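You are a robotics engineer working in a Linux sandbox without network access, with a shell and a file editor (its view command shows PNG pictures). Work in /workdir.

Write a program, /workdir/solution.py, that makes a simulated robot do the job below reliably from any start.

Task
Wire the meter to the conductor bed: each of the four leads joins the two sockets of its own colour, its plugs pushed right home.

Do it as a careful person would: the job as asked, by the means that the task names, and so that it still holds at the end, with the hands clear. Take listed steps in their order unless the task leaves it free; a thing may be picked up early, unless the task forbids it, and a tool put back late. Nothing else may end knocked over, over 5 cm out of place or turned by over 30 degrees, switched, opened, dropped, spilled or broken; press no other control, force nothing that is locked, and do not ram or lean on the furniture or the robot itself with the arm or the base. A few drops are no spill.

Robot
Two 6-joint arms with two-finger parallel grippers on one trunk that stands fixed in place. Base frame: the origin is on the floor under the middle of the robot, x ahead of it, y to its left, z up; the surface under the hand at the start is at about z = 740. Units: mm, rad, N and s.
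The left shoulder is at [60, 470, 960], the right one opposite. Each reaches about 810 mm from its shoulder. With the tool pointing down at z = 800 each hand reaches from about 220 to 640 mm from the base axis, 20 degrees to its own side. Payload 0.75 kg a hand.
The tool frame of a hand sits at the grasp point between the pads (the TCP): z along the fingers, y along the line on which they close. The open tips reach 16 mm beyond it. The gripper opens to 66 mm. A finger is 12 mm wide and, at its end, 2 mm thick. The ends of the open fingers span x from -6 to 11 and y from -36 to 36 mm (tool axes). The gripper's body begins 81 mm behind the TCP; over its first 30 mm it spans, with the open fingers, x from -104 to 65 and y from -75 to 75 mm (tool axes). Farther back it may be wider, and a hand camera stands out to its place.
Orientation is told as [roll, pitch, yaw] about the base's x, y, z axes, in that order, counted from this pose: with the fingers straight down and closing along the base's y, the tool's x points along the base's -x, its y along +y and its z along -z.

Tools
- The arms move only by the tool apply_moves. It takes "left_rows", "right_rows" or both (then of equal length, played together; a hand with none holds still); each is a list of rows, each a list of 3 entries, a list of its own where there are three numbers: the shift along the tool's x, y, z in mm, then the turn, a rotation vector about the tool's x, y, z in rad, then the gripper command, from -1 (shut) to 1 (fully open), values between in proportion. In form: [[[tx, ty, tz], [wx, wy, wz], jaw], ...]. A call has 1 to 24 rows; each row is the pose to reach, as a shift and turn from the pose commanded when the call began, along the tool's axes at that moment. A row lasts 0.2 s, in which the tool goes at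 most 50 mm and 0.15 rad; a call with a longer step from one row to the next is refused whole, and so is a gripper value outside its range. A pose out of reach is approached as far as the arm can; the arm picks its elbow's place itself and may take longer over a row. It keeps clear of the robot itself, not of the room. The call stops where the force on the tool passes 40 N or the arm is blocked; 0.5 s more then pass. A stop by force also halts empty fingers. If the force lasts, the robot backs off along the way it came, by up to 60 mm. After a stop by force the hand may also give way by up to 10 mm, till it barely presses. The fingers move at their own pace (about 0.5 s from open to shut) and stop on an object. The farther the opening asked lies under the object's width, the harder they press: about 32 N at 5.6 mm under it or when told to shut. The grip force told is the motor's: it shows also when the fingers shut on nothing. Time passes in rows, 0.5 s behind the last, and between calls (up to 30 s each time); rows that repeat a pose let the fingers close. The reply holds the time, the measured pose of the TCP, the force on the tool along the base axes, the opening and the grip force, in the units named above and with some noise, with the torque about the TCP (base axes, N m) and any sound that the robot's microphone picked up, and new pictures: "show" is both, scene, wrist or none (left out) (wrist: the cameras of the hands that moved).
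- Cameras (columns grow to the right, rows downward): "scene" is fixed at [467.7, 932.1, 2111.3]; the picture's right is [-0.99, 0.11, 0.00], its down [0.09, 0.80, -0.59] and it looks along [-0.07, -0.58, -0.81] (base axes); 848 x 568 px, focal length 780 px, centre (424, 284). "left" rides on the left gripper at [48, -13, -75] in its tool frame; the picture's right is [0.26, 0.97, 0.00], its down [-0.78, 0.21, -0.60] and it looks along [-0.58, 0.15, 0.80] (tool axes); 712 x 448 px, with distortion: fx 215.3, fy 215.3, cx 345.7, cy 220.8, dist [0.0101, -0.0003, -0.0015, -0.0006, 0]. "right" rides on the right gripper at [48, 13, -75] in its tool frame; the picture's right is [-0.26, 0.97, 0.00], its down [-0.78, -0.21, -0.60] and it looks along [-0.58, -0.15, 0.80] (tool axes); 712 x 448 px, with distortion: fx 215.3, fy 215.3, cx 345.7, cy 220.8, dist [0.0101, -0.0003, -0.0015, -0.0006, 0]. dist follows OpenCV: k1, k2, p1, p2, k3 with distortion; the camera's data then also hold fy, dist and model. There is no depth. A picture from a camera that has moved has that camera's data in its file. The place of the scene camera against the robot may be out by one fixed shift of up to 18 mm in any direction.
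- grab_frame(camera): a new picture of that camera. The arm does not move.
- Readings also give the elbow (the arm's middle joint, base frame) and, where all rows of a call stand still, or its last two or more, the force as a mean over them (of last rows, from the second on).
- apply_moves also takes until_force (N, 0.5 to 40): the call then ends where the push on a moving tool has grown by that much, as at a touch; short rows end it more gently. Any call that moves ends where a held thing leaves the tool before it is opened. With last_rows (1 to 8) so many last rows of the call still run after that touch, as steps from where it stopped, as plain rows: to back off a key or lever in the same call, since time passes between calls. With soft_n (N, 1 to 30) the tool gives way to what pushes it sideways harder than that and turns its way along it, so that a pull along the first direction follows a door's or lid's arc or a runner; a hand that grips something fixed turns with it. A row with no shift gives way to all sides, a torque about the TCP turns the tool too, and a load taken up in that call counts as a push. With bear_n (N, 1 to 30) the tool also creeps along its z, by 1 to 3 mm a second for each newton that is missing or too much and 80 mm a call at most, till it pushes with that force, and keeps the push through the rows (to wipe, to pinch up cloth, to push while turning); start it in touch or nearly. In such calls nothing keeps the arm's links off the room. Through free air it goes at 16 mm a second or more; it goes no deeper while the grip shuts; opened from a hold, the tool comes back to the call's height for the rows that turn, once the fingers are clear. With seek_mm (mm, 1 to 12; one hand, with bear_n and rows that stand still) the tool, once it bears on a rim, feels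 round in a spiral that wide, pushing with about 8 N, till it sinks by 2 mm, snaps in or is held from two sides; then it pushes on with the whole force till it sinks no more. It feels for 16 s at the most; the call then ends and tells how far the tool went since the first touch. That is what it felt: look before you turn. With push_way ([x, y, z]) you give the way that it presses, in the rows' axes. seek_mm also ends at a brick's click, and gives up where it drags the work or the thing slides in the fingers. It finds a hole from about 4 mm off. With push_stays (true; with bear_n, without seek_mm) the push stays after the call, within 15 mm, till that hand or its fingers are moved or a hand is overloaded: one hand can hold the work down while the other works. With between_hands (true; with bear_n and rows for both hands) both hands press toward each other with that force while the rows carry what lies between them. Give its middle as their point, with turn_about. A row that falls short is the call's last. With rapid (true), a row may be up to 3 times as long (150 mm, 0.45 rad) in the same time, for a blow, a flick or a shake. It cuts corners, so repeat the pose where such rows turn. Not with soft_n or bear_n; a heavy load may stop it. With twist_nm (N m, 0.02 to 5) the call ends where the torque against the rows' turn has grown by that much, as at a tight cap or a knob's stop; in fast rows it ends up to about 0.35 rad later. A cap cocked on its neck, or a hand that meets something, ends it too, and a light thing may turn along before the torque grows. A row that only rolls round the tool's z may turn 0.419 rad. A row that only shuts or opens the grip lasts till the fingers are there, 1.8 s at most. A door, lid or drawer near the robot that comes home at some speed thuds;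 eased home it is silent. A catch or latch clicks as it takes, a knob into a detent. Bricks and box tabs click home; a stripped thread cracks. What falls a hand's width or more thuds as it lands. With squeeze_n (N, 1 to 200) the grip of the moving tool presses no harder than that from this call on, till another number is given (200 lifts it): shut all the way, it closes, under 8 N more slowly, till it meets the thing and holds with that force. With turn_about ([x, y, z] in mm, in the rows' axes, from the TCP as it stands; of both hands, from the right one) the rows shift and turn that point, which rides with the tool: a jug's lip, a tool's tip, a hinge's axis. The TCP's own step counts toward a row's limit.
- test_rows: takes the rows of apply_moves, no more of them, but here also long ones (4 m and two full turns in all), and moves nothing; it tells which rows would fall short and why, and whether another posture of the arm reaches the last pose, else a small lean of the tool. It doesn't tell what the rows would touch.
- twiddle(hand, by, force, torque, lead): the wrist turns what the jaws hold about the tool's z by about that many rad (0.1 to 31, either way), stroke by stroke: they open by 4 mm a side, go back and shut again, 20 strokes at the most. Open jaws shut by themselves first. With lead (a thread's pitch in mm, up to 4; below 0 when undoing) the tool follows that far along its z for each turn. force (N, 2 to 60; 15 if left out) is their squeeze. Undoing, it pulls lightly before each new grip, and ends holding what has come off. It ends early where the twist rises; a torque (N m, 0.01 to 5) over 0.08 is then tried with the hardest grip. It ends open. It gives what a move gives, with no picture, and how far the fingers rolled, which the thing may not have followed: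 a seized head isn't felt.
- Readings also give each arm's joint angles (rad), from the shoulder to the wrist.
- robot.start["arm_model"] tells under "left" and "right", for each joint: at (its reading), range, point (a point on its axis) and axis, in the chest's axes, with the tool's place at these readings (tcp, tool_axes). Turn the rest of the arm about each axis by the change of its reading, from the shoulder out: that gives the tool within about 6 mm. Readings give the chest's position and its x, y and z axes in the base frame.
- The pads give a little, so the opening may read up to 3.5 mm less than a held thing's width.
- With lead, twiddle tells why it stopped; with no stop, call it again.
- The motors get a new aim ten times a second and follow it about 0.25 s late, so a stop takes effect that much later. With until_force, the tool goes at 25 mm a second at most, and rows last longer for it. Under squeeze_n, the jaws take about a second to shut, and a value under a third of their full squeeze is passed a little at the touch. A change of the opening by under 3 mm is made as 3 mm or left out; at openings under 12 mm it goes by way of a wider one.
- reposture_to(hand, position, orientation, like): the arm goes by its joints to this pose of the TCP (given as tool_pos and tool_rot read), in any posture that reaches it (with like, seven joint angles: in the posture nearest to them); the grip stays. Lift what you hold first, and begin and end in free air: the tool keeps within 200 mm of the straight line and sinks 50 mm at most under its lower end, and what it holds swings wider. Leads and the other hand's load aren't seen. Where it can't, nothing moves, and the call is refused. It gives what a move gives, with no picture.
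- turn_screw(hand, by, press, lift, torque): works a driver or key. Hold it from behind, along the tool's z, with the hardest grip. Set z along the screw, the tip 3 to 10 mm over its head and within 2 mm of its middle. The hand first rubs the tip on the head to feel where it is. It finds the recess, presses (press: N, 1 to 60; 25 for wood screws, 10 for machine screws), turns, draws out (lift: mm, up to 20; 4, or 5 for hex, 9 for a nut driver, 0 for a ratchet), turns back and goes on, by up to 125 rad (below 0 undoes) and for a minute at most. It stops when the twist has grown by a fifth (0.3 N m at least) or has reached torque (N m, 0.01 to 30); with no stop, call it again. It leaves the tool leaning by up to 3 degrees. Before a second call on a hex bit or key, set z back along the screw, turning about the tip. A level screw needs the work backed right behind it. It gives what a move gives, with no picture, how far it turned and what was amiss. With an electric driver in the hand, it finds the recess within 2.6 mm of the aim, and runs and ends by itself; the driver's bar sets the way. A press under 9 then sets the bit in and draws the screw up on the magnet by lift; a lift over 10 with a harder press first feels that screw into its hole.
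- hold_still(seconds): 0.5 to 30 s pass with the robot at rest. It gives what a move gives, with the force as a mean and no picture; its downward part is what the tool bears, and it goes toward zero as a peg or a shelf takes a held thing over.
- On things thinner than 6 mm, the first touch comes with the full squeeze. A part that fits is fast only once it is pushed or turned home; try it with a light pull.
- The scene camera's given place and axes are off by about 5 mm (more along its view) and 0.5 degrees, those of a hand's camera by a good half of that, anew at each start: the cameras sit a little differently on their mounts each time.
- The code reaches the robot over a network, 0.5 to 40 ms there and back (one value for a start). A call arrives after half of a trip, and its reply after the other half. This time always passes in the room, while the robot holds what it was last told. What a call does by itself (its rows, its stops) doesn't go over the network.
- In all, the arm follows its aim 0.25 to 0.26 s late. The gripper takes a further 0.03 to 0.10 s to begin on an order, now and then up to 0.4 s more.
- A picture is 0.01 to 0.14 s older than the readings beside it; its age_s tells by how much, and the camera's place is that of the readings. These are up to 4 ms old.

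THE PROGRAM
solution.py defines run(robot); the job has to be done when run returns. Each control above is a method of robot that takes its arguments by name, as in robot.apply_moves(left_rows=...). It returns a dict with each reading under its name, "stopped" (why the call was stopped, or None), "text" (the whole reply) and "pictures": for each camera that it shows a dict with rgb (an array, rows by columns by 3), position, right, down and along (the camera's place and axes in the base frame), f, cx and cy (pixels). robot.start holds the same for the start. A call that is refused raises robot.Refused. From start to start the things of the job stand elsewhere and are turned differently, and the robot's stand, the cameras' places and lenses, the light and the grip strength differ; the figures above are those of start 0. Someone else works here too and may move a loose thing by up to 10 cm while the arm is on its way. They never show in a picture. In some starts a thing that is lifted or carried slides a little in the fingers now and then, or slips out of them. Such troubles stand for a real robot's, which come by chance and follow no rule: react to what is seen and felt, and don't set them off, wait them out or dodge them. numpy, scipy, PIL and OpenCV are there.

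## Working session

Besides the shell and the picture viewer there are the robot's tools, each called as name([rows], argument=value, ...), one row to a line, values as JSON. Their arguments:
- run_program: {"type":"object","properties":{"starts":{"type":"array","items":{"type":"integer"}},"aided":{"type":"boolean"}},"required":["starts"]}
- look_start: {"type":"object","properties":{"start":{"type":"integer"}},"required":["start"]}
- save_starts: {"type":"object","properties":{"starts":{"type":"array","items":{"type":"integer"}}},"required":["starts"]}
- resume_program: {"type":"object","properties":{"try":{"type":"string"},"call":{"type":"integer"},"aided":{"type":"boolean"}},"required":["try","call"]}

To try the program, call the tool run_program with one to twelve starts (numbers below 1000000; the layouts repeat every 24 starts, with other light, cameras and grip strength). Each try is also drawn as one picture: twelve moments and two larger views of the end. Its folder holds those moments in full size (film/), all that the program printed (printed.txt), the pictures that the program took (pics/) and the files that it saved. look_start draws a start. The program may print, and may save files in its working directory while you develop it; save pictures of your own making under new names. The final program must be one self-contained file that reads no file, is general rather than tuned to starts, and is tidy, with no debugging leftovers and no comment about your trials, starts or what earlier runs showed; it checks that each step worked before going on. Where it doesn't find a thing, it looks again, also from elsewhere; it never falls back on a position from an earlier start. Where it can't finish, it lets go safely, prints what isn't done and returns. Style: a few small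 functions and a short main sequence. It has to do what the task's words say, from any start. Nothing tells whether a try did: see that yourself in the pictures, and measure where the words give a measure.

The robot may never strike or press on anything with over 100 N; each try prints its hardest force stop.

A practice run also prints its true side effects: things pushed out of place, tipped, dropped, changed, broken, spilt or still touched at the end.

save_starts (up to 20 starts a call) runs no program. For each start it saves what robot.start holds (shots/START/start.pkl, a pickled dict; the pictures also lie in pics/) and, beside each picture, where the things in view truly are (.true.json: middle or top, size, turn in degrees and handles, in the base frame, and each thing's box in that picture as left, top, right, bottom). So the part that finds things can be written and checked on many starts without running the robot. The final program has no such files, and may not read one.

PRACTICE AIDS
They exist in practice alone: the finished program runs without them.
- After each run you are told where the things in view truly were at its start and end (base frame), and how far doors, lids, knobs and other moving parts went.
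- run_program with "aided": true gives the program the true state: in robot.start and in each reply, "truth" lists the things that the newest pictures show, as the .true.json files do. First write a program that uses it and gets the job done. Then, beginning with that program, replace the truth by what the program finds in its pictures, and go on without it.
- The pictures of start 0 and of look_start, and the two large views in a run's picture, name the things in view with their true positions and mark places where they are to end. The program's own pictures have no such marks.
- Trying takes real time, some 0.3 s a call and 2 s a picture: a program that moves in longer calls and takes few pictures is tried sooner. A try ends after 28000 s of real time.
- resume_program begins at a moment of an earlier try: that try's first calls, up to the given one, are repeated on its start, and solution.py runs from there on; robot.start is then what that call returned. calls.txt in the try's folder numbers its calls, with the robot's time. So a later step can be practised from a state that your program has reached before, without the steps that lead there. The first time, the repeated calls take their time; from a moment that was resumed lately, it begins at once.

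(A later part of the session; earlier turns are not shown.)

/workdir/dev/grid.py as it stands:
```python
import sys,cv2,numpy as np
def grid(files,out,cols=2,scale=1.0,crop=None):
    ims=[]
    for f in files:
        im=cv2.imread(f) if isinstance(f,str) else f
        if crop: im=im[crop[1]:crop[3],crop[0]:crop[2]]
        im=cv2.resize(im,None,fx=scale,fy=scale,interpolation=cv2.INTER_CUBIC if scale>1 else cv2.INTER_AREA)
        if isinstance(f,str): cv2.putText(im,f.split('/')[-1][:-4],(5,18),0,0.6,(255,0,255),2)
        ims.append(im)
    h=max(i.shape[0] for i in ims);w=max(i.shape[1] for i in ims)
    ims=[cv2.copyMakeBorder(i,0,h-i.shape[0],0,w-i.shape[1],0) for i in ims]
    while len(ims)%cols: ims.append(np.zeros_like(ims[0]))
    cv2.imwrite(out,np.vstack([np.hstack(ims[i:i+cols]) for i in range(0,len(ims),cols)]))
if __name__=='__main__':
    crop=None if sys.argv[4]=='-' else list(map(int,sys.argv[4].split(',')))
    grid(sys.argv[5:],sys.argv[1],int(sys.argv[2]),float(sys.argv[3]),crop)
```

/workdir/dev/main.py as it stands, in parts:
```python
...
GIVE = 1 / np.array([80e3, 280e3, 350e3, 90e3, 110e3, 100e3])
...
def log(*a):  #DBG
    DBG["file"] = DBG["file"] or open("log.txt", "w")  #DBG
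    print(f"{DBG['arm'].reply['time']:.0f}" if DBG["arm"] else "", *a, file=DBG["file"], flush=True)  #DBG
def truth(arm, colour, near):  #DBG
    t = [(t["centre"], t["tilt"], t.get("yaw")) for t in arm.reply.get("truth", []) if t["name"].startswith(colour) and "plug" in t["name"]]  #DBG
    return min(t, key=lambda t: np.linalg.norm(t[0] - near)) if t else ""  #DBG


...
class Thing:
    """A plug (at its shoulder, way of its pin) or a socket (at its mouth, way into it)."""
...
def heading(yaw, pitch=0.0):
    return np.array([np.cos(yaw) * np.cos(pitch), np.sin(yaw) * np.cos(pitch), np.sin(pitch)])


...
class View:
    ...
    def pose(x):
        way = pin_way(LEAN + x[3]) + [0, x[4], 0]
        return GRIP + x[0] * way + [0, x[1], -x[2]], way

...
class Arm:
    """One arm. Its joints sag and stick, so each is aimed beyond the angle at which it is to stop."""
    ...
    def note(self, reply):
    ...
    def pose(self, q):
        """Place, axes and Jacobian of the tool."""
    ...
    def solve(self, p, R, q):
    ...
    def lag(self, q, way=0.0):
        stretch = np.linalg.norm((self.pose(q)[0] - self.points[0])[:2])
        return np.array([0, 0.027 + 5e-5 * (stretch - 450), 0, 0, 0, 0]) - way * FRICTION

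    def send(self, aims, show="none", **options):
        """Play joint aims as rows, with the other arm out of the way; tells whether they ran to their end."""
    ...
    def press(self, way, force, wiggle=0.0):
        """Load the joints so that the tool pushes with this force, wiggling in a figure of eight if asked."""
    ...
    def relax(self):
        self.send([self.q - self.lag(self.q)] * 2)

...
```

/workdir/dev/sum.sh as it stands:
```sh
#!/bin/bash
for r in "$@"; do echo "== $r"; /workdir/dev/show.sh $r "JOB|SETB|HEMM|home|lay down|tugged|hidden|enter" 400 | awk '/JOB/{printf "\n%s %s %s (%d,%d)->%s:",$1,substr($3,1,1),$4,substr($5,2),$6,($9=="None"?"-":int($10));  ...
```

```bash
cd /workdir && sed -n 860,1300p dev/main.py
```

```text
    spots = plug.at - BEHIND * plug.way + lattice(around(span, 2), around(span, 2), [0])
    found = find(view, plug.colour, spots)
    log("  again", span, [(p.at, round(np.degrees(angles(p.way)[0])), p.dbg) for p in found[:4]], truth(DBG["arm"], plug.colour, plug.at))  #DBG
    costs = [np.linalg.norm(other.at - plug.at) - 10 * other.way @ plug.way - 30 * other.score for other in found]
    return found[np.argmin(costs)] if found else None


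# ---------------------------------------------------------------- handling

def hover_over(arm, plug, sockets):
    """Find a plug again from above it, also where it has been moved meanwhile."""
    def look(height, span):
        cost, lean, roll = plan_grip(arm, plug, sockets)
        p, R = grip_pose(plug, lean, roll)
        p, R = np.r_[p[:2] - 15 * plug.way[:2], TABLE + height], R if cost < np.inf else hand_axes(0, LEAN)
        return find_again(arm.look(*roomy(arm, p, R, sockets, 55)), plug, span)

    for _ in range(3):
        found = look(83, 60)
        if found and np.linalg.norm(found.at - plug.at) < 45 and found.way @ plug.way > 0.7:
            return found
        found = found or look(148, 130)
        if not found:
            raise Setback("the plug is not where it was seen")
        plug = Thing(plug.colour, np.r_[found.at[:2], TABLE + BARREL], found.way)
    raise Hemmed(plug)


def come_down(arm, thing, lean, roll, find):
    """Bring the open fingers to just above a lying thing, correcting by sight; gives the thing as last seen."""
    upward = np.array([-np.sin(lean), 0, -np.cos(lean)])
    for _ in range(3):
        p, R = grip_pose(thing, lean, roll)
        found = find_again(arm.look(p + R @ upward * (20 + 13 * abs(roll)), R, 12), thing, 24, find)
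        if not found or found.way @ thing.way < 0.5:
            raise Setback("the thing was lost from sight")
        settled, thing = np.linalg.norm(found.at - thing.at) < 8, found
        if settled:
            break
    return thing


def pinch(arm, p, R, ajar=False, gentle=False):
    """Lower the fingertips till they feel the table and shut them; if asked, in two steps with a new touch between."""
    depth = 2.5
    for jaw in [AJAR, 0] if ajar else [0]:
        for depth in np.arange(depth, 11, 3):
            arm.go(p - depth * UP, R, 5)
            short = arm.p[2] - p[2] + depth
            log("  down", depth, arm.p - p, arm.reply[arm.side + "_force"])  #DBG
            if short > 1.3:
                break
        if short > 4:
            depth -= short - 3
            arm.go(p - depth * UP, R, 5)
        arm.grip(jaw, gentle)
    log("  shut", arm.p - p, arm.width, arm.reply[arm.side + "_grasp_force"])  #DBG


def pick_up(arm, plug, sockets, choosy):
    """Take a plug from the table; gives its pose in tool axes."""
    arm.jaw = OPEN
    plug = hover_over(arm, plug, sockets)
    cost, lean, roll = plan_grip(arm, plug, sockets)
    log("  grip", cost, np.degrees([lean, roll]), "room", round(clearance(*grip_pose(plug, lean, roll), sockets)), plug.crowded)  #DBG
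    if cost == np.inf or clearance(*grip_pose(plug, lean, roll), sockets) < TIGHT or choosy and plug.crowded > 0.7:
        raise Hemmed(plug)
    plug = come_down(arm, plug, lean, roll, lying_plugs)
    p, R = grip_pose(plug, lean, roll)
    pinch(arm, p, R, ajar=abs(roll) > 0.25)
    if not 8 < arm.width < THICK:
        raise Hemmed(plug)
    arm.go(*roomy(arm, arm.p + 14 * UP - 10 * plug.way, R, sockets, 55), 8)
    view = arm.look(*roomy(arm, np.r_[arm.p[:2], TABLE + 80], R, sockets, 95))
    held = held_plug(view, plug.colour)
    log("  held", getattr(view, "held", None), arm.width, held and overlaid(view, Thing(held.colour, arm.p + arm.R @ held.at, arm.R @ held.way)))  #DBG
    if held and overlaid(view, Thing(held.colour, arm.p + arm.R @ held.at, arm.R @ held.way)) > 0.08:
        arm.go(p + 10 * UP - 10 * plug.way, R, 10)
        raise Hemmed(plug)
    return held


def within_slack(p, piece, plug, sockets):
    """The place nearest to p to which a piece of cord can be drawn without a pull on the lead's other plug."""
    for socket in sockets:
        if socket.colour == piece.colour and socket.gap is not None:
            tail = socket.at - 45 * socket.way
            at_plug = plug.score > 0 and np.linalg.norm(piece.at - plug.at + 60 * plug.way) < 55
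            slack = max(SLACK * at_plug, np.linalg.norm(piece.at - tail) + 30)
            p = tail + (p - tail) * min(1, slack / np.linalg.norm(p - tail))
    return p


def detour(piece, plug):
    """How far a piece of cord is from lying just behind a plug, with a toll on the bends that would join them."""
    chord = (plug.at - 15 * plug.way - piece.at + BEHIND * piece.way)[:2] + 1e-6
    bends = np.arccos(np.clip([unit(chord) @ plug.way[:2], abs(unit(chord) @ piece.way[:2])], -1, 1))
    return abs(np.linalg.norm(chord) - 53) + 1.5 * np.linalg.norm(chord) * bends @ bends


def choose_piece(arm, plug, sockets):
    """Look for the cord behind a plug; gives the piece of it that is best to grip, with the lean for that."""
    behind = plug.at - 68 * plug.way
    for height in (170, 135, 220):
        p = np.r_[max(behind[0], 270), behind[1], TABLE + height]
        view = arm.overlook(*roomy(arm, p, hand_axes(0), sockets, 80))
        pieces = free_pieces(view, plug.colour, sockets, before_panels(p, sockets, 80), 190)
        costs = [detour(piece, plug) + 200 * piece.crowded + 70 * len(tried(piece, arm.tugs)) for piece in pieces]
        options = []
        for k in np.argsort(costs)[:40]:
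            cost, lean, _ = plan_grip(arm, pieces[k], sockets, 0)
            if cost < np.inf and clearance(*grip_pose(pieces[k], lean, 0), sockets) > TIGHT:
                options.append((costs[k] + cost + 15 * (pieces[k].way @ plug.way < 0), pieces[k], lean))
        log("  piece", len(pieces), [(round(o[0]), o[1].at, o[1].way, o[1].dbg, o[2]) for o in sorted(options, key=lambda o: o[0])[:1]])  #DBG
        if options:
            return min(options, key=lambda option: option[0])[1:]
    raise Setback("no piece of the cord can be gripped")


def tug(arm, plug, sockets, spot):
    """Take a lead by its cord, behind a plug that cannot be gripped, and draw the plug out to a clear spot."""
    piece, lean = choose_piece(arm, plug, sockets)
    arm.tugs.append((arm, piece))
    p, R = grip_pose(piece, lean, 0)
    arm.jaw = OPEN
    arm.go(*roomy(arm, p + 70 * UP, R, sockets, 55))
    piece = come_down(arm, piece, lean, 0, cord_pieces)
    p, R = grip_pose(piece, lean, 0)
    pinch(arm, p, R, gentle=True)
    if not 0.8 < arm.width < THICK:
        raise Setback("the fingers missed the cord")
    length = np.linalg.norm(plug.at - p) + 160 * (plug.score == 0)
    away = piece.way * np.sign(piece.way @ (p - plug.at))
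    above = np.r_[spot[:2] + min(length, 60) * away[:2], TABLE + np.clip(length, 90, 220)]
    end = np.r_[above[0], above[1] + 0.7 * arm.sign * max(0, length - 80), p[2] + 8]
    log("  tug", plug.at, p, length, above, end)  #DBG
    for place in (p + 20 * away + 65 * UP, above, end):
        arm.go(*roomy(arm, within_slack(place, piece, plug, sockets), R, sockets, 70), 15)
    log("  tugged", arm.width, truth(arm, plug.colour, arm.p))  #DBG
    let_go(arm)


def let_go(arm):
    arm.grip(OPEN)
    arm.go(arm.p + 60 * UP, arm.R, 12)


def lean_of(held):
    return np.arctan2(held.way[2], -held.way[0])


def sits_well(arm, held):
    """Whether the plug alone is in the fingers, straight and with enough of it standing out."""
    if held is None or not arm.holds() or arm.width > THICK:
        return False
    ahead = (held.at - GRIP) @ held.way
    low = (held.at - GRIP - ahead * held.way)[2]
    return 9.5 < ahead < 26 and low < 3.5 and -0.17 < lean_of(held) - LEAN < 0.25


def lay_down(arm, held, spot):
    """Lay the plug on the table, its pin towards the panels."""
    lean = np.clip(lean_of(held), -0.3, 0.7) if held else LEAN
    R = hand_axes(0, lean, plan_roll(arm, spot, heading(0))[1] / 2)
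    corners = both_sides(FINGER[:3] + [0, BARREL, 0])
    if held:
        corners = np.r_[corners, [held.at + back * held.way - R.T @ UP * BARREL for back in (0, -30)]]
    p = np.r_[spot[:2], TABLE + 1 - (corners @ R.T)[:, 2].min()]
    arm.go(p + 55 * UP, R)
    with suppress(Setback):
        arm.go(p, R, 10)
    let_go(arm)


def aligned(arm, held, socket):
    """The tool's axes that put the held plug in line with a socket; a little nose up, as the push tips it down."""
    return hand_axes(angles(socket.way)[0], lean_of(held) + 0.035, plan_roll(arm, socket.at, socket.way)[1])


def pin_at(held, socket, R, gap, side=0.0, high=0.0):
    """The tool's place with the pin's tip this far in front of a socket."""
    tip = socket.at - gap * socket.way + side * np.cross(UP, socket.way) + high * UP
    return tip - R @ (held.at + PIN * held.way)


def tip_of(arm, held, socket):
    """Where the pin's tip is against the socket's mouth: how deep, how far aside and how high."""
    offset = arm.p + arm.R @ (held.at + PIN * held.way) - socket.at
    return np.array([socket.way, np.cross(UP, socket.way), UP]) @ offset


def sight(arm, held, socket, gap, sides, doubt):
    """Measure a socket from in front of it, between the fingers; gives the view that showed it."""
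    R = aligned(arm, held, socket)
    for side in sides:
        view = arm.look(pin_at(held, socket, R, gap, -arm.sign * side), R, 10)
        spots = socket.at + lattice([0], around(0.7 * gap, 1.5), around(0.7 * gap, 1.5))
        ring = next(find_rings(view, socket.colour, spots, socket.way, doubt), None)
        log("  sight", gap, side, "ring", ring and ring.at, ring and ring.way - socket.way, getattr(view, "ring", None), "tip-ring", ring and view.p + view.R @ (held.at + PIN * held.way) - ring.at, turn_of(arm.skew), truth(arm, held.colour, socket.at))  #DBG
        if ring:
            socket.at = arm.trim(ring, socket.way)
            return view
    raise Setback("the socket does not show between the fingers")


def likeliest(misses):
    """Where to try the pin next. Meeting the panel late or early tells of an error along the line of sight."""
    places = lattice(around(6, 0.5), around(8, 0.5))
    depth = np.mean([1.2] + [miss[0] for miss in misses])
    chance = np.exp(-(((places - [0, 0.2 - 0.55 * depth]) / [2.5, 3]) ** 2).sum(1))
    for miss in misses:
        chance *= 1 - 0.9 * np.exp(-(np.linalg.norm(places - miss[1:], axis=1) / 1.8) ** 4)
    return places[chance.argmax()]


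def enter(arm, held, socket):
    """Line the pin up and try it under a light push, till it slides in."""
    misses = []
    for _ in range(8):
        view = sight(arm, held, socket, 45, (0, 14, 24, -14), 0.1)
        held = held_plug(view, held.colour)
        log("  held", getattr(view, "held", None), arm.width)  #DBG
        if not sits_well(arm, held):
            raise Setback("the plug has shifted in the fingers")
        with suppress(Setback):
            sight(arm, held, socket, 20, (0, 5, 9), 0.005)
        R, place = aligned(arm, held, socket), likeliest(misses)
        for gap, step in ((6, 5), (-1, 3)):
            arm.go(pin_at(held, socket, R, gap, *place), R, step)
        tips = []
        e0 = tip_of(arm, held, socket)  #DBG
        for force in (6, 14, 18):
            arm.press(socket.way, force)
            tips.append(tip_of(arm, held, socket))
        if 1.5 < tips[-1][0] - tips[0][0] < 4:
            arm.press(socket.way, 18, 4)
            tips.append(tip_of(arm, held, socket))
        log("  enter", place, e0, *tips, arm.reply[arm.side + "_force"], truth(arm, held.colour, socket.at))  #DBG
        if tips[-1][0] > min(9, tips[0][0] + 4):
            return
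        misses.append(tips[0])
        arm.relax()
        arm.go(arm.p - 20 * socket.way, R, 6)
    raise Setback("the pin does not find the socket")


def press_home(arm, socket):
    """Push till the plug snaps in, let go and look at it."""
    for force in [22] if socket.home else (22, 25, 28):
        if arm.snapped or not arm.press(socket.way, force, 6):
            break
        log("  press", force, 0, arm.p, arm.reply[arm.side + "_force"], arm.reply.get("heard"), truth(arm, socket.colour, socket.at))  #DBG
    if arm.snapped:
        arm.press(socket.way, 16)
    arm.relax()
    socket.home |= arm.snapped
    socket.snapped |= arm.snapped
    arm.grip(OPEN)
    log("  home", arm.snapped, truth(arm, socket.colour, socket.at))  #DBG
    arm.go(arm.p - 40 * arm.R[:, 2], arm.R, 8)
    if inspect(arm, socket) and socket.gap is not None:
        socket.home = socket.gap < (5 if socket.home else 2)


def press_again(arm, socket):
    """Take a fresh grip on a plug in its socket and press it; one that binds goes home without the old strain."""
    held = Thing(socket.colour, GRIP + BEHIND * pin_way(LEAN), pin_way(LEAN))
    R = aligned(arm, held, socket)
    p = pin_at(held, socket, R, max(socket.gap, 2) - PIN, high=-1)
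    arm.jaw, arm.snapped = OPEN, False
    arm.go(p - 30 * R[:, 2], R)
    arm.go(p, R, 6)
    arm.grip(0)
    if not arm.holds():
        socket.home = False
        raise Setback("the fingers missed the plug")
    press_home(arm, socket)


def plug_in(arm, held, socket):
    R = aligned(arm, held, socket)
    arm.go(pin_at(held, socket, R, 60, high=25), R)
    arm.snapped = False
    enter(arm, held, socket)
    socket.gap = 5.0
    press_home(arm, socket)
    if socket.gap is not None and not socket.home:
        secure(handiest((arm, arm.other), socket), socket)


def secure(arm, socket):
    """Look at a socket again and press its plug at least once more, and further while it seems to stand out."""
    inspect(arm, socket)
    for tries in range(3):
        if socket.gap is not None and not (tries and socket.home):
            socket.home &= socket.gap < 5
            press_again(arm, socket)
    socket.home |= socket.snapped and socket.gap < 6


def back_away(arm, sockets, spot):
    """Draw back from the panels, lay down whatever is held and lift the open hand."""
    arm.relax()
    if not arm.holds():
        arm.grip(OPEN)
    if arm.p[2] > TABLE + 35:
        arm.go(*roomy(arm, arm.p, arm.R, sockets, 75), 8)
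    arm.go(np.r_[arm.p[:2] - 40 * arm.R[:2, 2], max(arm.p[2], TABLE + 80)], arm.R, 12)
    if arm.holds():
        lay_down(arm, None, spot)


def recover(arm, sockets, spot):
    """Free the hand after a setback. Where a cord holds it back, it puts its plug down right there."""
    for _ in range(3):
        with suppress(Setback):
            back_away(arm, sockets, spot)
            return
        with suppress(Setback):
            if arm.holds():
                arm.go(np.r_[arm.p[:2], TABLE + 25], arm.R, 8)
        with suppress(Setback):
            arm.grip(OPEN)


@contextmanager
def recovery(arms, sockets, spot):
    try:
        yield
    except Setback:
        log("SETBACK", __import__("sys").exc_info()[1])  #DBG
        recover(max(arms, key=lambda arm: arm.busy), sockets, spot)


# ---------------------------------------------------------------- the job

def move_plug(arm, plug, socket, sockets, spot, tries):
    """Put a plug into its socket, or else bring it where it is better to get at."""
    try:
        if plug.score == 0 or tries == 2:
            raise Hemmed(plug)
        held = pick_up(arm, plug, sockets, choosy=tries == 0)
    except Hemmed as hemmed:
        log("HEMMED")  #DBG
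        if arm.p[2] < TABLE + 50:
            let_go(arm)
        plug = hemmed.args[0]
        tug(arm if arm.sign * (plug.at - 68 * plug.way)[1] > -25 else arm.other, plug, sockets, spot)
        return
    if socket and sits_well(arm, held):
        plug_in(arm, held, socket)
    else:
        log("  lay down", spot)  #DBG
        lay_down(arm, held, spot)


def search(arms, sockets, attempts):
    """Look the whole table over; gives the views, and the plugs that show or else where they are likely to be."""
    views = {arm: survey(arm, sockets, wide=True) for arm in arms}
    plugs = {arm: loose_plugs(views[arm], sockets) for arm in arms}
    if not choose_job(arms, sum(plugs.values(), []), sockets, attempts):
        hidden = [hidden_plug(sum(views.values(), []), colour, sockets) for colour in unfinished(sockets)]
        plugs[arms[0]] += [plug for plug in hidden if plug]
    return views, plugs


def fill_sockets(arms, sockets):
    """Bring plug after plug to its socket, looking the table over again after each."""
    views = {arm: survey(arm, sockets) for arm in arms}
    plugs, attempts = {arm: loose_plugs(views[arm], sockets) for arm in arms}, []
    for _ in range(24):
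        if DBG["arm"].reply["time"] > LIMIT: return  #DBG
        job = choose_job(arms, sum(plugs.values(), []), sockets, attempts)
        if job is None and unfinished(sockets):
            views, plugs = search(arms, sockets, attempts)
            job = choose_job(arms, sum(plugs.values(), []), sockets, attempts)
        if job is None:
            return
        arm, plug, socket = job
        log("JOB", arm.side, plug.colour, plug.at, "->", socket and socket.at)  #DBG
        seen, side = sum(views.values(), []), arm.sign * np.clip(arm.sign * plug.at[1], 70, 250)
        spot = clear_spot(seen, sockets, plug.at, (side - 80, side + 80) if socket else (-30, 30))
        with recovery(arms, sockets, clear_spot(seen, sockets, plug.at, (plug.at[1] - 50, plug.at[1] + 50))):
            move_plug(arm, plug, socket, sockets, spot, len(tried(plug, attempts)))
        if socket is None or socket.gap is None:
            attempts.append((arm, plug))
        arm = arm if arm.busy else arm.other
        views[arm] = survey(arm, sockets)
        arm.send([arm.aim], "scene"); log("STATE", [(t["name"][:3], *np.int32(t["centre"]).tolist()) for t in arm.reply.get("truth", []) if "plug" in t["name"]])  #DBG
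        plugs[arm] = loose_plugs(views[arm], sockets)
        plugs[arm.other] = [other for other in plugs[arm.other] if other.colour != plug.colour]


def check_sockets(arms, sockets):
    """Go over all the plugs again, since a dragged cord may have drawn one out a little."""
    log("JOB", "check", "all", [0, 0], "->", None)  #DBG
    for socket in sorted(sockets, key=lambda socket: socket.at[1]):
        with recovery(arms, sockets, np.array([350, 0, TABLE])):
            secure(handiest(arms, socket), socket)


def report(sockets):
    for colour in COLOURS:
        count = sum(socket.home for socket in sockets if socket.colour == colour)
        if count < 2:
            print(f"Not done: the {colour} lead has only {count} of its 2 plugs pushed home.")


def run(robot):
    arms = left, right = Arm(robot, "left"), Arm(robot, "right")
    left.other, right.other = right, left
    for arm in arms:
        arm.find_fingers()
        log(arm.side, arm.offset)  #DBG
    with suppress(Setback):
        right.park()
    sockets = find_sockets(arms)
    for _ in range(4):
        if DBG["arm"].reply["time"] > LIMIT: break  #DBG
        if not all(socket.home for socket in sockets):
            fill_sockets(arms, sockets)
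            check_sockets(arms, sockets)
    for arm in arms:
        with suppress(Setback):
            arm.park()
    report(sockets)
```

```bash
cd /workdir && ls; ls dev; cat dev/e5.py; cat dev/seg.sh; cat dev/t33.py; cat dev/sum2.sh
```

```text
__pycache__
dev
pics
runs
shots
solution.py
start0
view
arm.py
at.py
b1.py
b2.py
b3.py
b4.py
base.py
build.py
e1.py
e2.py
e3.py
e4.py
e5.py
e6.py
e7.py
exp_common.py
fin.py
frames.pkl
geo.py
grid.py
id1.py
id2.py
kin.py
main.py
main_019.py
main_021.py
main_023.py
main_024.py
main_025.py
main_026.py
main_027.py
main_028.py
mk.sh
mont.py
p26.py
p27.py
p28.py
p29.py
p30.py
p31.py
patch1.py
patch2.py
patch3.py
patch4.py
patch5.py
patch6.py
patchlib.py
pics.py
prof.py
see.py
seg.sh
show.sh
state.sh
stops.sh
sum.sh
sum2.sh
t1.py
t10.py
t11.py
t12.py
t13.py
t2.py
t20.py
t21.py
t22.py
t23.py
t24.py
t25.py
t26.py
t27.py
t28.py
t29.py
t3.py
t30.py
t31.py
t32.py
t33.py
t4.py
t5.py
t6.py
t7.py
t8.py
t9.py
tr.py
tri.py
util.py
variants.py
vis.py
def resume(robot,side,jaw=0):
    st=pickle.load(open('/workdir/shots/0/start.pkl','rb'))
    for k in('arm_model','chest position'): robot.start.setdefault(k,st[k])
    arms = left, right = Arm(robot, "left"), Arm(robot, "right")
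    left.other, right.other = right, left
    left.offset,right.offset=np.array([-0.12,0.22,0.03]),np.array([-0.66,-0.4,4.42])
    a=left if side=='left' else right;a.other.parked=True;a.jaw=jaw;a.aim=a.q-a.lag(a.q);a.note(robot.start);return a
def run(robot):
    side='left' if robot.start['left_tool_pos'][0]>440 else 'right'
    arm=resume(robot,side);y=arm.p[1]
    socket=Thing('blue',np.array([522,-23.,784]),heading(0)) if side=='left' else Thing('black',np.array([519,-63.,788]),heading(0)) if y>-100 else Thing('blue',np.array([520,-218.,787]),heading(0))
    arm.send([arm.aim],"wrist");held=held_plug(arm.view(),socket.colour);R=arm.R
    def tip(): return arm.p + arm.R @ (held.at + PIN * held.way) - socket.at
    def st(n): log('   ',n,tip(),arm.reply[side+'_force'],arm.reply[side+'_grasp_force'],{k:v for k,v in arm.reply.items() if 'sound' in k or 'hear' in k},truth(arm,socket.colour,socket.at))
    def press(f):
        J = arm.pose(arm.q)[2]
        motion = np.linalg.solve(J, np.r_[socket.way*np.sign(f), 0, 0, 0])
        aim = arm.q - arm.lag(arm.q, np.clip(2000 * motion, -1, 1)) + GIVE * (J[:3].T @ socket.way*f)
        arm.send(list(np.linspace(arm.aim, aim, 4)[1:]) + [aim] * 2,'wrist' if f in(12,20,28) else 'none');st(f)
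    for s,h in((0,-2),(0,-2),(0,-2),(0,-2)):
        log('==',s,h)
        arm.go(pin_at(held,socket,R,30),R,6)
        held = sight(arm, held, socket, R, 20, (0, 4, -4))
        arm.go(pin_at(held, socket, R, 5, s, h), R, 5);st('near')
        arm.go(pin_at(held, socket, R, -1, s, h), R, 3);st('touch')
        press(6);press(12)
        if tip()[0]>4:
            try:
                for f in(16,18,20,22,24,26,28,31,34): press(f)
            except Setback: st('stop')
            arm.relax();st('relax')
        arm.relax();st('relax')
    log(arm.reply['text'],list(arm.reply))
#!/bin/bash
# seg.sh run t0 t1 [width]
awk -v a=$2 -v b=$3 '$1>=a && $1<=b' /workdir/runs/$1/log.txt | grep -vE "^[0-9]+ (survey|  jobs)" | sed -E 's/array\(//g; s/np.float64//g; s/\]\)/]/g; s/ +/ /g; s/\[ /[/g; s/stopped in row//; s/\(the readings are.*one//; s/; the commanded pose is now the measured one//; s/([0-9]\.[0-9][0-9])[0-9]+/\1/g' | cut -c1-${4:-220}
# per lever: how many press sequences on a plug that is not yet home ended with it home
import glob,re,sys,numpy as np,collections
C=collections.defaultdict(list)
for f in sorted(sum([glob.glob(f'runs/{r}_*/log.txt') for r in sys.argv[1:]],[])):
    side=None;x0=None
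    for l in open(f):
        w=l.split()
        if ' JOB ' in l and w[2]!='check': side=w[2]
        if w[1]=='inspect':
            side=w[2]
        if w[1] in('inspect','enter') and l.rstrip().endswith(')') and '([' in l:
            try: c=eval(l[l.rindex('(['):]);x0=c[0][0];kind=w[1]
            except Exception: x0=None
        if w[1]=='home' and x0 and x0%50<15:
            c=eval(l[l.rindex('(['):])[0]
            if c[2]>775: C[(kind,round(abs(c[1]-(470 if side=='left' else -470))/50)*50)].append(c[0]%50>=16)
for k in sorted(C): print(k,len(C[k]),round(np.mean(C[k]),2))
#!/bin/bash
for r in /workdir/runs/$1_*; do /workdir/dev/sum.sh $(basename $r) | tr '\n' ' ' | sed 's/->[-0-9]*:/:/g; s/SETBACK the/!/g; s/black/k/g; s/yellow/y/g; s/blue/b/g; s/ red/ r/g; s/ H/ /g; s/ c all (0,0)/ CHECK/g'; echo; done
```

```bash
cd /workdir && ls runs 2>/dev/null | tail -20; D=$(ls -d */028_start57 2>/dev/null || ls -d 028_start57); echo $D; head -3 $D/log.txt; sed -n 200,235p $D/calls.txt | cut -c1-220
```

```text
027_start39
027_start40
027_start41
027_start42
027_start44
027_start45
027_start46
027_start47
028_start49
028_start50
028_start51
028_start52
028_start53
028_start54
028_start57
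028_start58
028_start59
028_start62
028_start67
028_start72
runs/028_start57
0 left [-0.49  2.76  1.8 ]
0 right [-0.98  2.04  1.69]
7 rings left [('blue', array([529.,   0., 768.])), ('black', array([529., -46., 773.])), ('red', array([520., 100., 765.])), ('red', array([499., 354., 755.])), ('yellow', array([523.,  51., 768.])), ('yellow', array([506., 254., 760.]))]
200 443.6 s apply_moves
201 444.9 s apply_moves
202 445.9 s apply_moves
203 447.2 s apply_moves
204 448.9 s apply_moves
205 450.1 s apply_moves
206 452.0 s apply_moves
207 456.1 s apply_moves
208 460.2 s apply_moves
209 461.6 s apply_moves
210 463.4 s apply_moves
211 464.7 s apply_moves
212 468.3 s apply_moves
213 469.2 s apply_moves
214 470.6 s apply_moves
215 472.3 s apply_moves
216 473.3 s apply_moves
217 474.7 s apply_moves
218 476.5 s apply_moves
219 477.8 s apply_moves
220 481.8 s apply_moves
221 485.9 s apply_moves
222 486.9 s apply_moves
223 488.2 s apply_moves
224 490.0 s apply_moves
225 490.9 s apply_moves
226 492.4 s apply_moves
227 494.1 s apply_moves
228 495.5 s apply_moves
229 499.4 s apply_moves
230 500.8 s apply_moves
231 501.7 s apply_moves
232 503.1 s apply_moves
233 504.9 s apply_moves
234 505.9 s apply_moves
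235 508.6 s apply_moves
```

```bash
cd /workdir && dev/seg.sh 028_start57 420 640 230; python3 dev/t33.py 025 026 027 028
```

```text
421 down 2.5 [0.3 1.11 0.09] [-4.4, -8.6, 10.8]
422 shut [-2.2 3.21 -0.11] 11.4 33.1
425 held [14.7 0.27 0.16 -0.01 0.01 0.93 0.8 ] 11.4 0.0
430 sight 45 0 ring [523.27 23.74 778.7 ] [-0. -0. -0.05] [1. 0.97 0.01] tip-ring [-44.52 7.89 5.49] [-0. -0. -0.05] ([458.0, 32.0, 785.0], 93, -97.0)
430 held [15.45 -0.3 -0.25 -0.03 0.04 0.92 0.82] 11.4
432 sight 20 0 ring [524.09 23.55 781.51] [0. -0. 0.] [0.95 0.79 0.02] tip-ring [-20.95 0.38 2.65] [0. 0.05 -0.06] ([481.0, 25.0, 785.0], 89, -86.0)
440 enter [0. -0.5] [1.23 0.06 0.23] [3.38 0.29 0.66] [5.68 0.45 0.61] [8.09 0.56 1.23] [-24.1, -10.6, 0.5] ([510.0, 24.0, 783.0], 88, -83.0)
444 press 22 0 [498.9 19.3 791.7] [-18.1, -0.6, 2.3] None ([512.0, 24.0, 783.0], 88, -83.0)
445 STOP  5 (right hand): the force on the tool passed its limit at 40 N  [499. 19. 791.6]
447 home False ([512.0, 25.0, 782.0], 91, -92.0)
450 inspect right yellow [524.09 23.55 781.5 ] seated [517.46 23.32 782.39 0.01 0.01 6.82 1. 0.97] ring None ([512.0, 25.0, 782.0], 91, -92.0)
460 inspect left yellow [524.27 23.39 782.47] seated [519.93 27.92 781.7 -0.03 -0. 7.13 0.98 0.93] ring None ([512.0, 25.0, 782.0], 91, -92.0)
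468 STOP  16 (left hand): the force on the tool passed its limit at 40 N  [500.5 32.4 791.2]
471 home False ([511.0, 25.0, 782.0], 91, -93.0)
473 inspect left yellow [527.06 27.68 781.7 ] seated [519. 28.6 782.04 -0.03 -0. 8.39 1. 0.93] ring None ([511.0, 25.0, 782.0], 91, -93.0)
482 press 22 0 [501.2 33.2 791.7] [-24.3, 5.9, 2.3] None ([511.0, 24.0, 781.0], 92, -95.0)
486 STOP  17 (left hand): the force on the tool passed its limit at 40 N  [502.3 33. 792.9]
488 home False ([511.0, 25.0, 781.0], 91, -95.0)
491 inspect left yellow [527.38 28.36 782.04] seated [518.96 28.36 781.89 -0.02 0.01 7.93 1. 0.89] ring None ([511.0, 25.0, 781.0], 91, -95.0)
499 press 22 0 [499.9 32.9 791.1] [-13.3, -5.0, 2.6] None ([511.0, 24.0, 782.0], 91, -108.0)
501 STOP  5 (left hand): the force on the tool passed its limit at 40 N  [499.2 32.8 791.6]
503 home False ([511.0, 25.0, 781.0], 91, -125.0)
506 inspect left yellow [526.89 28.18 781.94] seated [518.4 28.23 781.95 -0.02 0. 8.66 1. 0.93] ring None ([511.0, 25.0, 781.0], 91, -125.0)
513 STATE [('blu', 450, 162, 746), ('blu', 492, 128, 746), ('red', 517, 330, 782), ('red', 517, 75, 782), ('bla', 517, -75, 782), ('bla', 517, -330, 782), ('yel', 425, -152, 747), ('yel', 511, 25, 781)]
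513 JOB right yellow [432.86 -205.12 746.2 ] -> None
522 again 60 [([436.67, -160.58, 749.7 ], -51, [1. , 0.96, 0. , 1.26])] ([425.0, -152.0, 747.0], 85, -53.0)
522 grip 0.0 [22. 0.] room 26 0.0
524 again 24 [([432.97, -159.08, 749.26], -52, [0.96, 0.93, 0. , 1.29])] ([425.0, -152.0, 747.0], 85, -53.0)
526 down 2.5 [1.15 -0.38 -1.69] [-0.7, -0.4, 7.2]
527 down 5.5 [1.45 -0.18 -1.79] [-1.3, -0.3, 13.0]
529 shut [2.65 1.62 -2.29] 11.4 32.8
532 held [15.54 -0.07 0.78 -0.03 0.02 0.92 0.83] 11.4 0.0
532 lay down [370. 30. 746.2]
546 STATE [('blu', 450, 162, 746), ('blu', 492, 128, 746), ('red', 517, 330, 782), ('red', 517, 75, 782), ('bla', 517, -75, 782), ('yel', 408, 72, 746), ('yel', 511, 25, 781)]
546 JOB left yellow [425.51 65.54 746.2 ] -> [521.71 238.46 783.13]
558 again 60 [([412.23, 77.3 , 740.66], 23, [1. , 1. , 0. , 1.35])] ([408.0, 72.0, 746.0], 90, 107.0)
558 grip 0.0 [22. 0.] room 36 0.0
560 again 24 [([410.3 , 81.61, 742.68], 24, [0.96, 1. , 0. , 1.29])] ([408.0, 72.0, 746.0], 90, 107.0)
561 down 2.5 [0.37 -1.31 1.19] [0.5, -1.7, 10.6]
563 shut [1.07 -2.21 0.89] 11.4 32.9
566 held [18.55 0.4 -0.14 -0. 0.02 0.92 0.69] 11.4 0.0
570 sight 45 0 ring [523.51 240.89 783.74] [0. -0.01 0.01] [1. 0.62 -0.17] tip-ring [-46.79 -4.02 -0.14] [-0. 0.11 0.08] ([455.0, 226.0, 784.0], 89, -55.0)
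570 held [19.2 0.49 -0.59 -0.03 0.02 0.96 0.69] 11.4
571 sight 20 0 ring [524.07 240.48 782.41] [0. -0. 0.] [0.96 0.56 -0.1 ] tip-ring [-21.03 1.29 0.6 ] [-0. 0.1 0.06] ([481.0, 231.0, 784.0], 88, -40.0)
586 enter [0. -0.5] [0.89 0.02 -0.03] [3.48 -0.6 -0.43] [7.78 0.05 0.57] [9.49 0.32 0.47] [-21.9, 4.3, 0.7] ([511.0, 230.0, 783.0], 88, -24.0)
590 press 22 0 [496.4 239.5 792.9] [-26.3, 5.6, 1.4] None ([512.0, 230.0, 783.0], 88, -9.0)
594 press 25 0 [497.7 239.2 792.7] [-28.9, 3.9, 4.7] None ([513.0, 230.0, 783.0], 88, 6.0)
598 press 28 0 [501.9 239.4 792.7] [-19.4, -1.9, 3.2] snap ([517.0, 230.0, 783.0], 88, 29.0)
601 home True ([517.0, 230.0, 782.0], 90, 72.0)
604 inspect left yellow [524.07 240.48 782.41] seated [520.74 236.17 782.26 0.02 0. 3.93 0.94 0.99] ring None ([517.0, 230.0, 782.0], 90, 72.0)
612 STATE [('blu', 450, 162, 746), ('blu', 492, 128, 746), ('red', 517, 330, 782), ('red', 517, 75, 782), ('bla', 517, -75, 782), ('bla', 517, -330, 782), ('yel', 517, 230, 782), ('yel', 511, 25, 781)]
612 JOB left blue [455.65 144.39 746.2 ] -> [527.32 -17.66 788.2 ]
621 again 60 [([505.23, 122.55, 761.24], -127, [1. , 1. , 0. , 1.38]), ([462.78, 157.18, 757.26], -127, [1. , 1. , 0. , 1.36])] ([450.0, 162.0, 746.0], 90, -13.0)
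621 grip 70.0 [-8. 10.] room 17 0.0
624 again 24 [] ([450.0, 162.0, 746.0], 90, -13.0)
624 SETBACK the thing was lost from sight
638 STATE [('blu', 450, 162, 746), ('blu', 492, 128, 746), ('red', 517, 330, 782), ('red', 517, 75, 782), ('bla', 517, -75, 782), ('bla', 517, -330, 782), ('yel', 517, 230, 782), ('yel', 511, 25, 781)]
638 JOB left blue [486.5 104.86 746.2 ] -> [527.32 -17.66 788.2 ]
('enter', 50) 2 1.0
('enter', 100) 14 0.5
('enter', 150) 66 0.52
('enter', 200) 28 0.68
('enter', 250) 64 0.75
('enter', 300) 16 0.88
('enter', 350) 18 0.78
('enter', 400) 80 0.91
('enter', 450) 36 0.86
('enter', 500) 58 0.64
('inspect', 100) 7 1.0
('inspect', 150) 31 0.97
('inspect', 200) 7 1.0
('inspect', 250) 17 1.0
('inspect', 300) 2 1.0
('inspect', 350) 4 1.0
('inspect', 400) 10 0.9
('inspect', 450) 34 0.53
('inspect', 500) 11 0.64
```

```bash
cd /workdir; grep -n "sockets" runs/028_start57/log.txt | head -2 | cut -c1-600
```

```text
13:37 sockets [('red', array([514., 342., 778.])), ('yellow', array([522., 238., 783.])), ('red', array([522.,  82., 782.])), ('yellow', array([522.,  30., 783.])), ('blue', array([527., -18., 788.])), ('black', array([ 524., -331.,  786.])), ('blue', array([ 524., -231.,  784.])), ('black', array([525., -77., 785.]))] [1.   0.01 0.  ]
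```

```bash
cd /workdir && cat > dev/e8.py <<'EOF'

def resume(robot, side, jaw=0):
    st = pickle.load(open('/workdir/shots/0/start.pkl', 'rb'))
    for k in ('arm_model', 'chest position'): robot.start.setdefault(k, st[k])
    arms = left, right = Arm(robot, "left"), Arm(robot, "right")
    left.other, right.other = right, left
    a = left if side == 'left' else right
    a.jaw = jaw; a.aim = a.q - a.lag(a.q); a.note(robot.start)
    return a

def load(arm, way, force, q):
    J = arm.pose(q)[2]
    rest = q - arm.lag(q, np.clip(2000 * np.linalg.solve(J, np.r_[way, 0, 0, 0]), -1, 1))
    return rest + GIVE * (force * way @ J[:3])

def run(robot):
    arm = resume(robot, 'left')
    socket = Thing('yellow', np.array([527, 28., 782]), heading(0.01))
    def st(n): log('   ', n, arm.p, arm.reply['left_force'], arm.reply.get('heard'), arm.reply['stopped'], truth(arm, socket.colour, socket.at))
    arm.relax(); st('start')
    for f in (22, 25, 28, 31, 34, 37):
        q = arm.q.copy()
        arm.press(socket.way, 16); st('pre')
        a, b = load(arm, socket.way, f, arm.q), arm.aim
        arm.send([a, a, b, b]); st(f)
        if arm.snapped: break
    arm.relax(); st('end')
EOF
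cat dev/main.py dev/e8.py > solution.py; echo ok
```

```text
ok
```

resume_program(try="028_start57", call=211, aided=true)

```text
start 57: the program ran to its end; ended at 484 s after 14 calls; force stops 3, the hardest at 40 N; side effects: ohm yellow lead b is still touched; picture: runs/029_start57/film.png
truly, at the start (base frame, mm): blue meter lead middle [500.0, 289.0, 743.0]; blue banana plug middle [450.0, 162.0, 746.0], turned -13.0 degrees; blue banana plug middle [492.0, 128.0, 746.0], turned 132.0 degrees; red meter lead middle [244.0, 251.0, 743.0]; red banana plug middle [253.0, 92.0, 746.0], turned 94.0 degrees; red banana plug middle [306.0, 104.0, 746.0], turned 91.0 degrees; black meter lead middle [483.0, -148.0, 743.0]; black banana plug middle [414.0, -16.0, 746.0], turned 2.0 degrees; black banana plug middle [460.0, 12.0, 746.0], turned -108.0 degrees; yellow meter lead middle [259.0, -225.0, 743.0]; yellow banana plug middle [237.0, -67.0, 746.0], turned -66.0 degrees; yellow banana plug middle [291.0, -69.0, 746.0], turned -32.0 degrees
truly, at the end (base frame, mm): blue meter lead middle [500.0, 289.0, 743.0]; blue banana plug middle [450.0, 162.0, 746.0], turned -13.0 degrees; blue banana plug middle [492.0, 128.0, 746.0], turned 132.0 degrees; red meter lead middle [397.0, 203.0, 760.0]; red banana plug middle [517.0, 330.0, 782.0], turned -105.0 degrees; red banana plug middle [517.0, 75.0, 782.0], turned -85.0 degrees; black meter lead middle [377.0, -194.0, 756.0]; black banana plug middle [517.0, -75.0, 782.0], turned -96.0 degrees; black banana plug middle [517.0, -330.0, 782.0], turned 89.0 degrees; yellow meter lead middle [348.0, -8.0, 753.0]; yellow banana plug middle [425.0, -151.0, 747.0], turned -104.0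 degrees; yellow banana plug middle [511.0, 24.0, 782.0], turned -90.0 degrees
```

```bash
cd /workdir && cut -c1-260 runs/029_start57/log.txt
```

```text
466     start [500.2  32.3 789.8] [-12.9, 14.7, 6.2] None None ([511.0, 24.0, 781.0], 92, -91.0)
467 STOP stopped in row 4 (left hand): the force on the tool passed its limit at 40 N (the readings are from after the stop); the commanded pose is now the measured one [500.4  32.2 789.6]
467     pre [500.4  32.2 789.6] [5.8, -6.3, 4.8] None stopped in row 4 (left hand): the force on the tool passed its limit at 40 N (the readings are from after the stop); the commanded pose is now the measured one ([511.0, 24.0, 781.0], 92, -92.0)
469     22 [500.3  32.4 789.7] [3.0, -3.8, 3.4] None None ([511.0, 24.0, 781.0], 92, -92.0)
471     pre [500.7  32.8 789.1] [-26.2, 12.6, 4.7] None None ([511.0, 24.0, 781.0], 92, -92.0)
472     25 [500.8  32.6 789.1] [-32.3, 19.1, 7.3] None None ([511.0, 24.0, 781.0], 92, -92.0)
474     pre [500.9  32.5 789.1] [-22.8, 8.0, 7.0] None None ([511.0, 24.0, 781.0], 92, -92.0)
475 STOP stopped in row 4 (left hand): the arm was blocked; the commanded pose is now the measured one [500.5  32.4 789.6]
475     28 [500.5  32.4 789.6] [3.3, -3.5, 4.3] None stopped in row 4 (left hand): the arm was blocked; the commanded pose is now the measured one ([511.0, 24.0, 781.0], 92, -92.0)
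476     pre [500.9  32.5 789.3] [-30.5, 18.0, 6.1] None None ([511.0, 24.0, 781.0], 92, -91.0)
477 STOP stopped in row 4 (left hand): the force on the tool passed its limit at 40 N (the readings are from after the stop); the commanded pose is now the measured one [500.9  32.2 789.9]
477     31 [500.9  32.2 789.9] [4.1, -5.2, 4.3] None stopped in row 4 (left hand): the force on the tool passed its limit at 40 N (the readings are from after the stop); the commanded pose is now the measured one ([511.0, 24.0, 781.0], 92, -91.0)
479     pre [501.3  32.5 789.5] [-26.6, 13.7, 5.5] None None ([511.0, 24.0, 781.0], 92, -91.0)
480 STOP stopped in row 4 (left hand): the arm was blocked; the commanded pose is now the measured one [501.   32.2 789.9]
480     34 [501.   32.2 789.9] [2.9, -2.1, 3.6] None stopped in row 4 (left hand): the arm was blocked; the commanded pose is now the measured one ([511.0, 24.0, 781.0], 92, -91.0)
482     pre [501.4  32.4 789.6] [-31.3, 17.1, 5.6] None None ([511.0, 24.0, 782.0], 92, -91.0)
483 STOP stopped in row 4 (left hand): the arm was blocked; the commanded pose is now the measured one [502.3  32.1 790.1]
483     37 [502.3  32.1 790.1] [-1.5, 1.9, 1.6] None stopped in row 4 (left hand): the arm was blocked; the commanded pose is now the measured one ([511.0, 24.0, 782.0], 91, -90.0)
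484     end [502.2  32.1 790.1] [-2.4, 1.9, 0.9] None None ([511.0, 24.0, 782.0], 91, -90.0)
```

```bash
cd /workdir && cat dev/pics.py; python3 dev/pics.py 028_start57 448 475; ls view | head
```

```text
# pics.py run t0 t1 [cols scale] : pictures taken between two sim times (pics.txt if there, else approx)
import sys,json,glob,os
sys.path.insert(0,'dev')
from grid import grid
import cv2,numpy as np
run,t0,t1=sys.argv[1],float(sys.argv[2]),float(sys.argv[3])
fs=sorted([f for f in glob.glob(f'runs/{run}/pics/*.png') if '/000_' not in f],key=lambda f:int(f.split('/')[-1].split('_')[0]))
calls=[float(l.split()[1]) for l in open(f'runs/{run}/calls.txt')]
n=np.array([int(f.split('/')[-1].split('_')[0]) for f in fs])
if os.path.exists(f'runs/{run}/pics.txt'): ts=[float(x) for x in open(f'runs/{run}/pics.txt').read().split()]
else: ts=np.interp(n*len(calls)/(n[-1]+2),np.arange(1,len(calls)+1),calls)
ims=[]
for f,t in zip(fs,ts):
    if t0<=t<=t1:
        im=cv2.imread(f);im=cv2.rotate(im,cv2.ROTATE_180) if 'scene' not in f else im
        cv2.putText(im,f"{f.split('/')[-1][:-4]} t={t:.0f}",(5,25),0,.9,(255,0,255),2);ims.append(im)
grid(ims,'view/a.png',int(sys.argv[4]) if len(sys.argv)>4 else 3,float(sys.argv[5]) if len(sys.argv)>5 else .7)
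print(len(ims))
3
a.png
b.png
b_base.png
b_inv.png
b_log.png
b_log2.png
m_left_0.png
m_left_12.png
m_right_0.png
m_right_12.png
```

View /workdir/view/a.png

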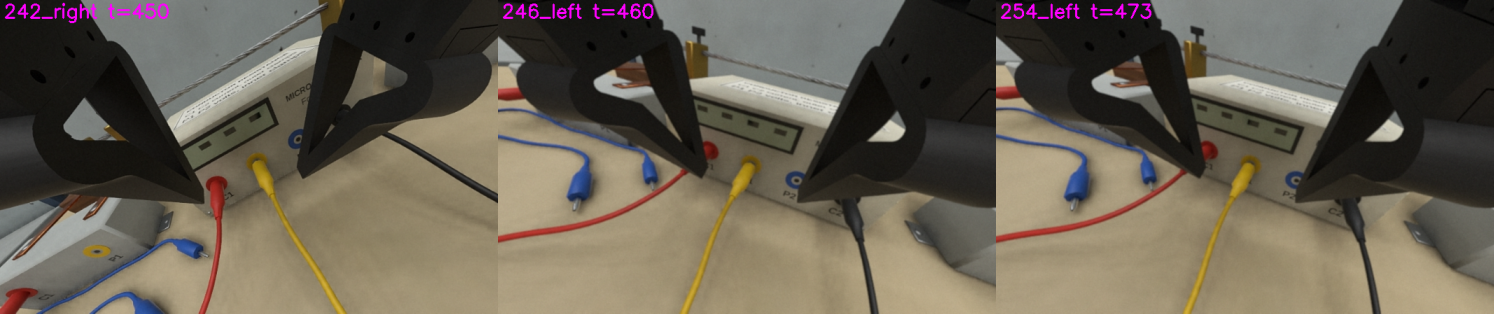

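```bash
cd /workdir && python3 - <<'EOF'
s=open('dev/e8.py').read()
s=s[:s.index('def run(robot)')]
open('dev/e8base.py','w').write(s)
open('dev/e8.py','w').write('''
def run(robot):
    arm = resume(robot, 'left')
    socket = Thing('yellow', np.array([527, 28., 782]), heading(0.01))
    def st(n): log('   ', n, arm.p, arm.reply['left_force'], arm.reply['left_ft_torque'], arm.reply.get('heard'), str(arm.reply['stopped'])[:60], truth(arm, socket.colour, socket.at))
    arm.relax(); st('start')
    for f, soft in ((16, None), (22, None), (26, 3), (30, 3)):
        R = arm.pose(arm.aim)[1]
        opts = dict(bear_n=f, push_way=(arm.R.T @ socket.way).tolist())
        if soft: opts['soft_n'] = soft
        arm.note(robot.apply_moves(left_rows=[[[0,0,0],[0,0,0],-1]]*20, **opts)); st((f, soft))
        log(arm.reply['text'][:600].replace('\\n', ' | '))
        if arm.snapped: break
''')
EOF
cat dev/main.py dev/e8base.py dev/e8.py > solution.py; echo ok
```

```text
ok
```

resume_program(try="028_start57", call=211, aided=true)

```text
start 57: the program ran to its end; ended at 471 s after 5 calls; force stops 4, the hardest at 40 N; side effects: ohm yellow lead b is still touched; picture: runs/030_start57/film.png
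truly, at the start (base frame, mm): blue meter lead middle [500.0, 289.0, 743.0]; blue banana plug middle [450.0, 162.0, 746.0], turned -13.0 degrees; blue banana plug middle [492.0, 128.0, 746.0], turned 132.0 degrees; red meter lead middle [244.0, 251.0, 743.0]; red banana plug middle [253.0, 92.0, 746.0], turned 94.0 degrees; red banana plug middle [306.0, 104.0, 746.0], turned 91.0 degrees; black meter lead middle [483.0, -148.0, 743.0]; black banana plug middle [414.0, -16.0, 746.0], turned 2.0 degrees; black banana plug middle [460.0, 12.0, 746.0], turned -108.0 degrees; yellow meter lead middle [259.0, -225.0, 743.0]; yellow banana plug middle [237.0, -67.0, 746.0], turned -66.0 degrees; yellow banana plug middle [291.0, -69.0, 746.0], turned -32.0 degrees
truly, at the end (base frame, mm): blue meter lead middle [500.0, 289.0, 743.0]; blue banana plug middle [450.0, 162.0, 746.0], turned -13.0 degrees; blue banana plug middle [492.0, 128.0, 746.0], turned 132.0 degrees; red meter lead middle [397.0, 203.0, 760.0]; red banana plug middle [517.0, 330.0, 782.0], turned -105.0 degrees; red banana plug middle [517.0, 75.0, 782.0], turned -85.0 degrees; black meter lead middle [377.0, -194.0, 756.0]; black banana plug middle [517.0, -75.0, 782.0], turned -96.0 degrees; black banana plug middle [517.0, -330.0, 782.0], turned 89.0 degrees; yellow meter lead middle [348.0, -8.0, 753.0]; yellow banana plug middle [425.0, -152.0, 747.0], turned -119.0 degrees; yellow banana plug middle [511.0, 24.0, 781.0], turned -90.0 degrees
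```

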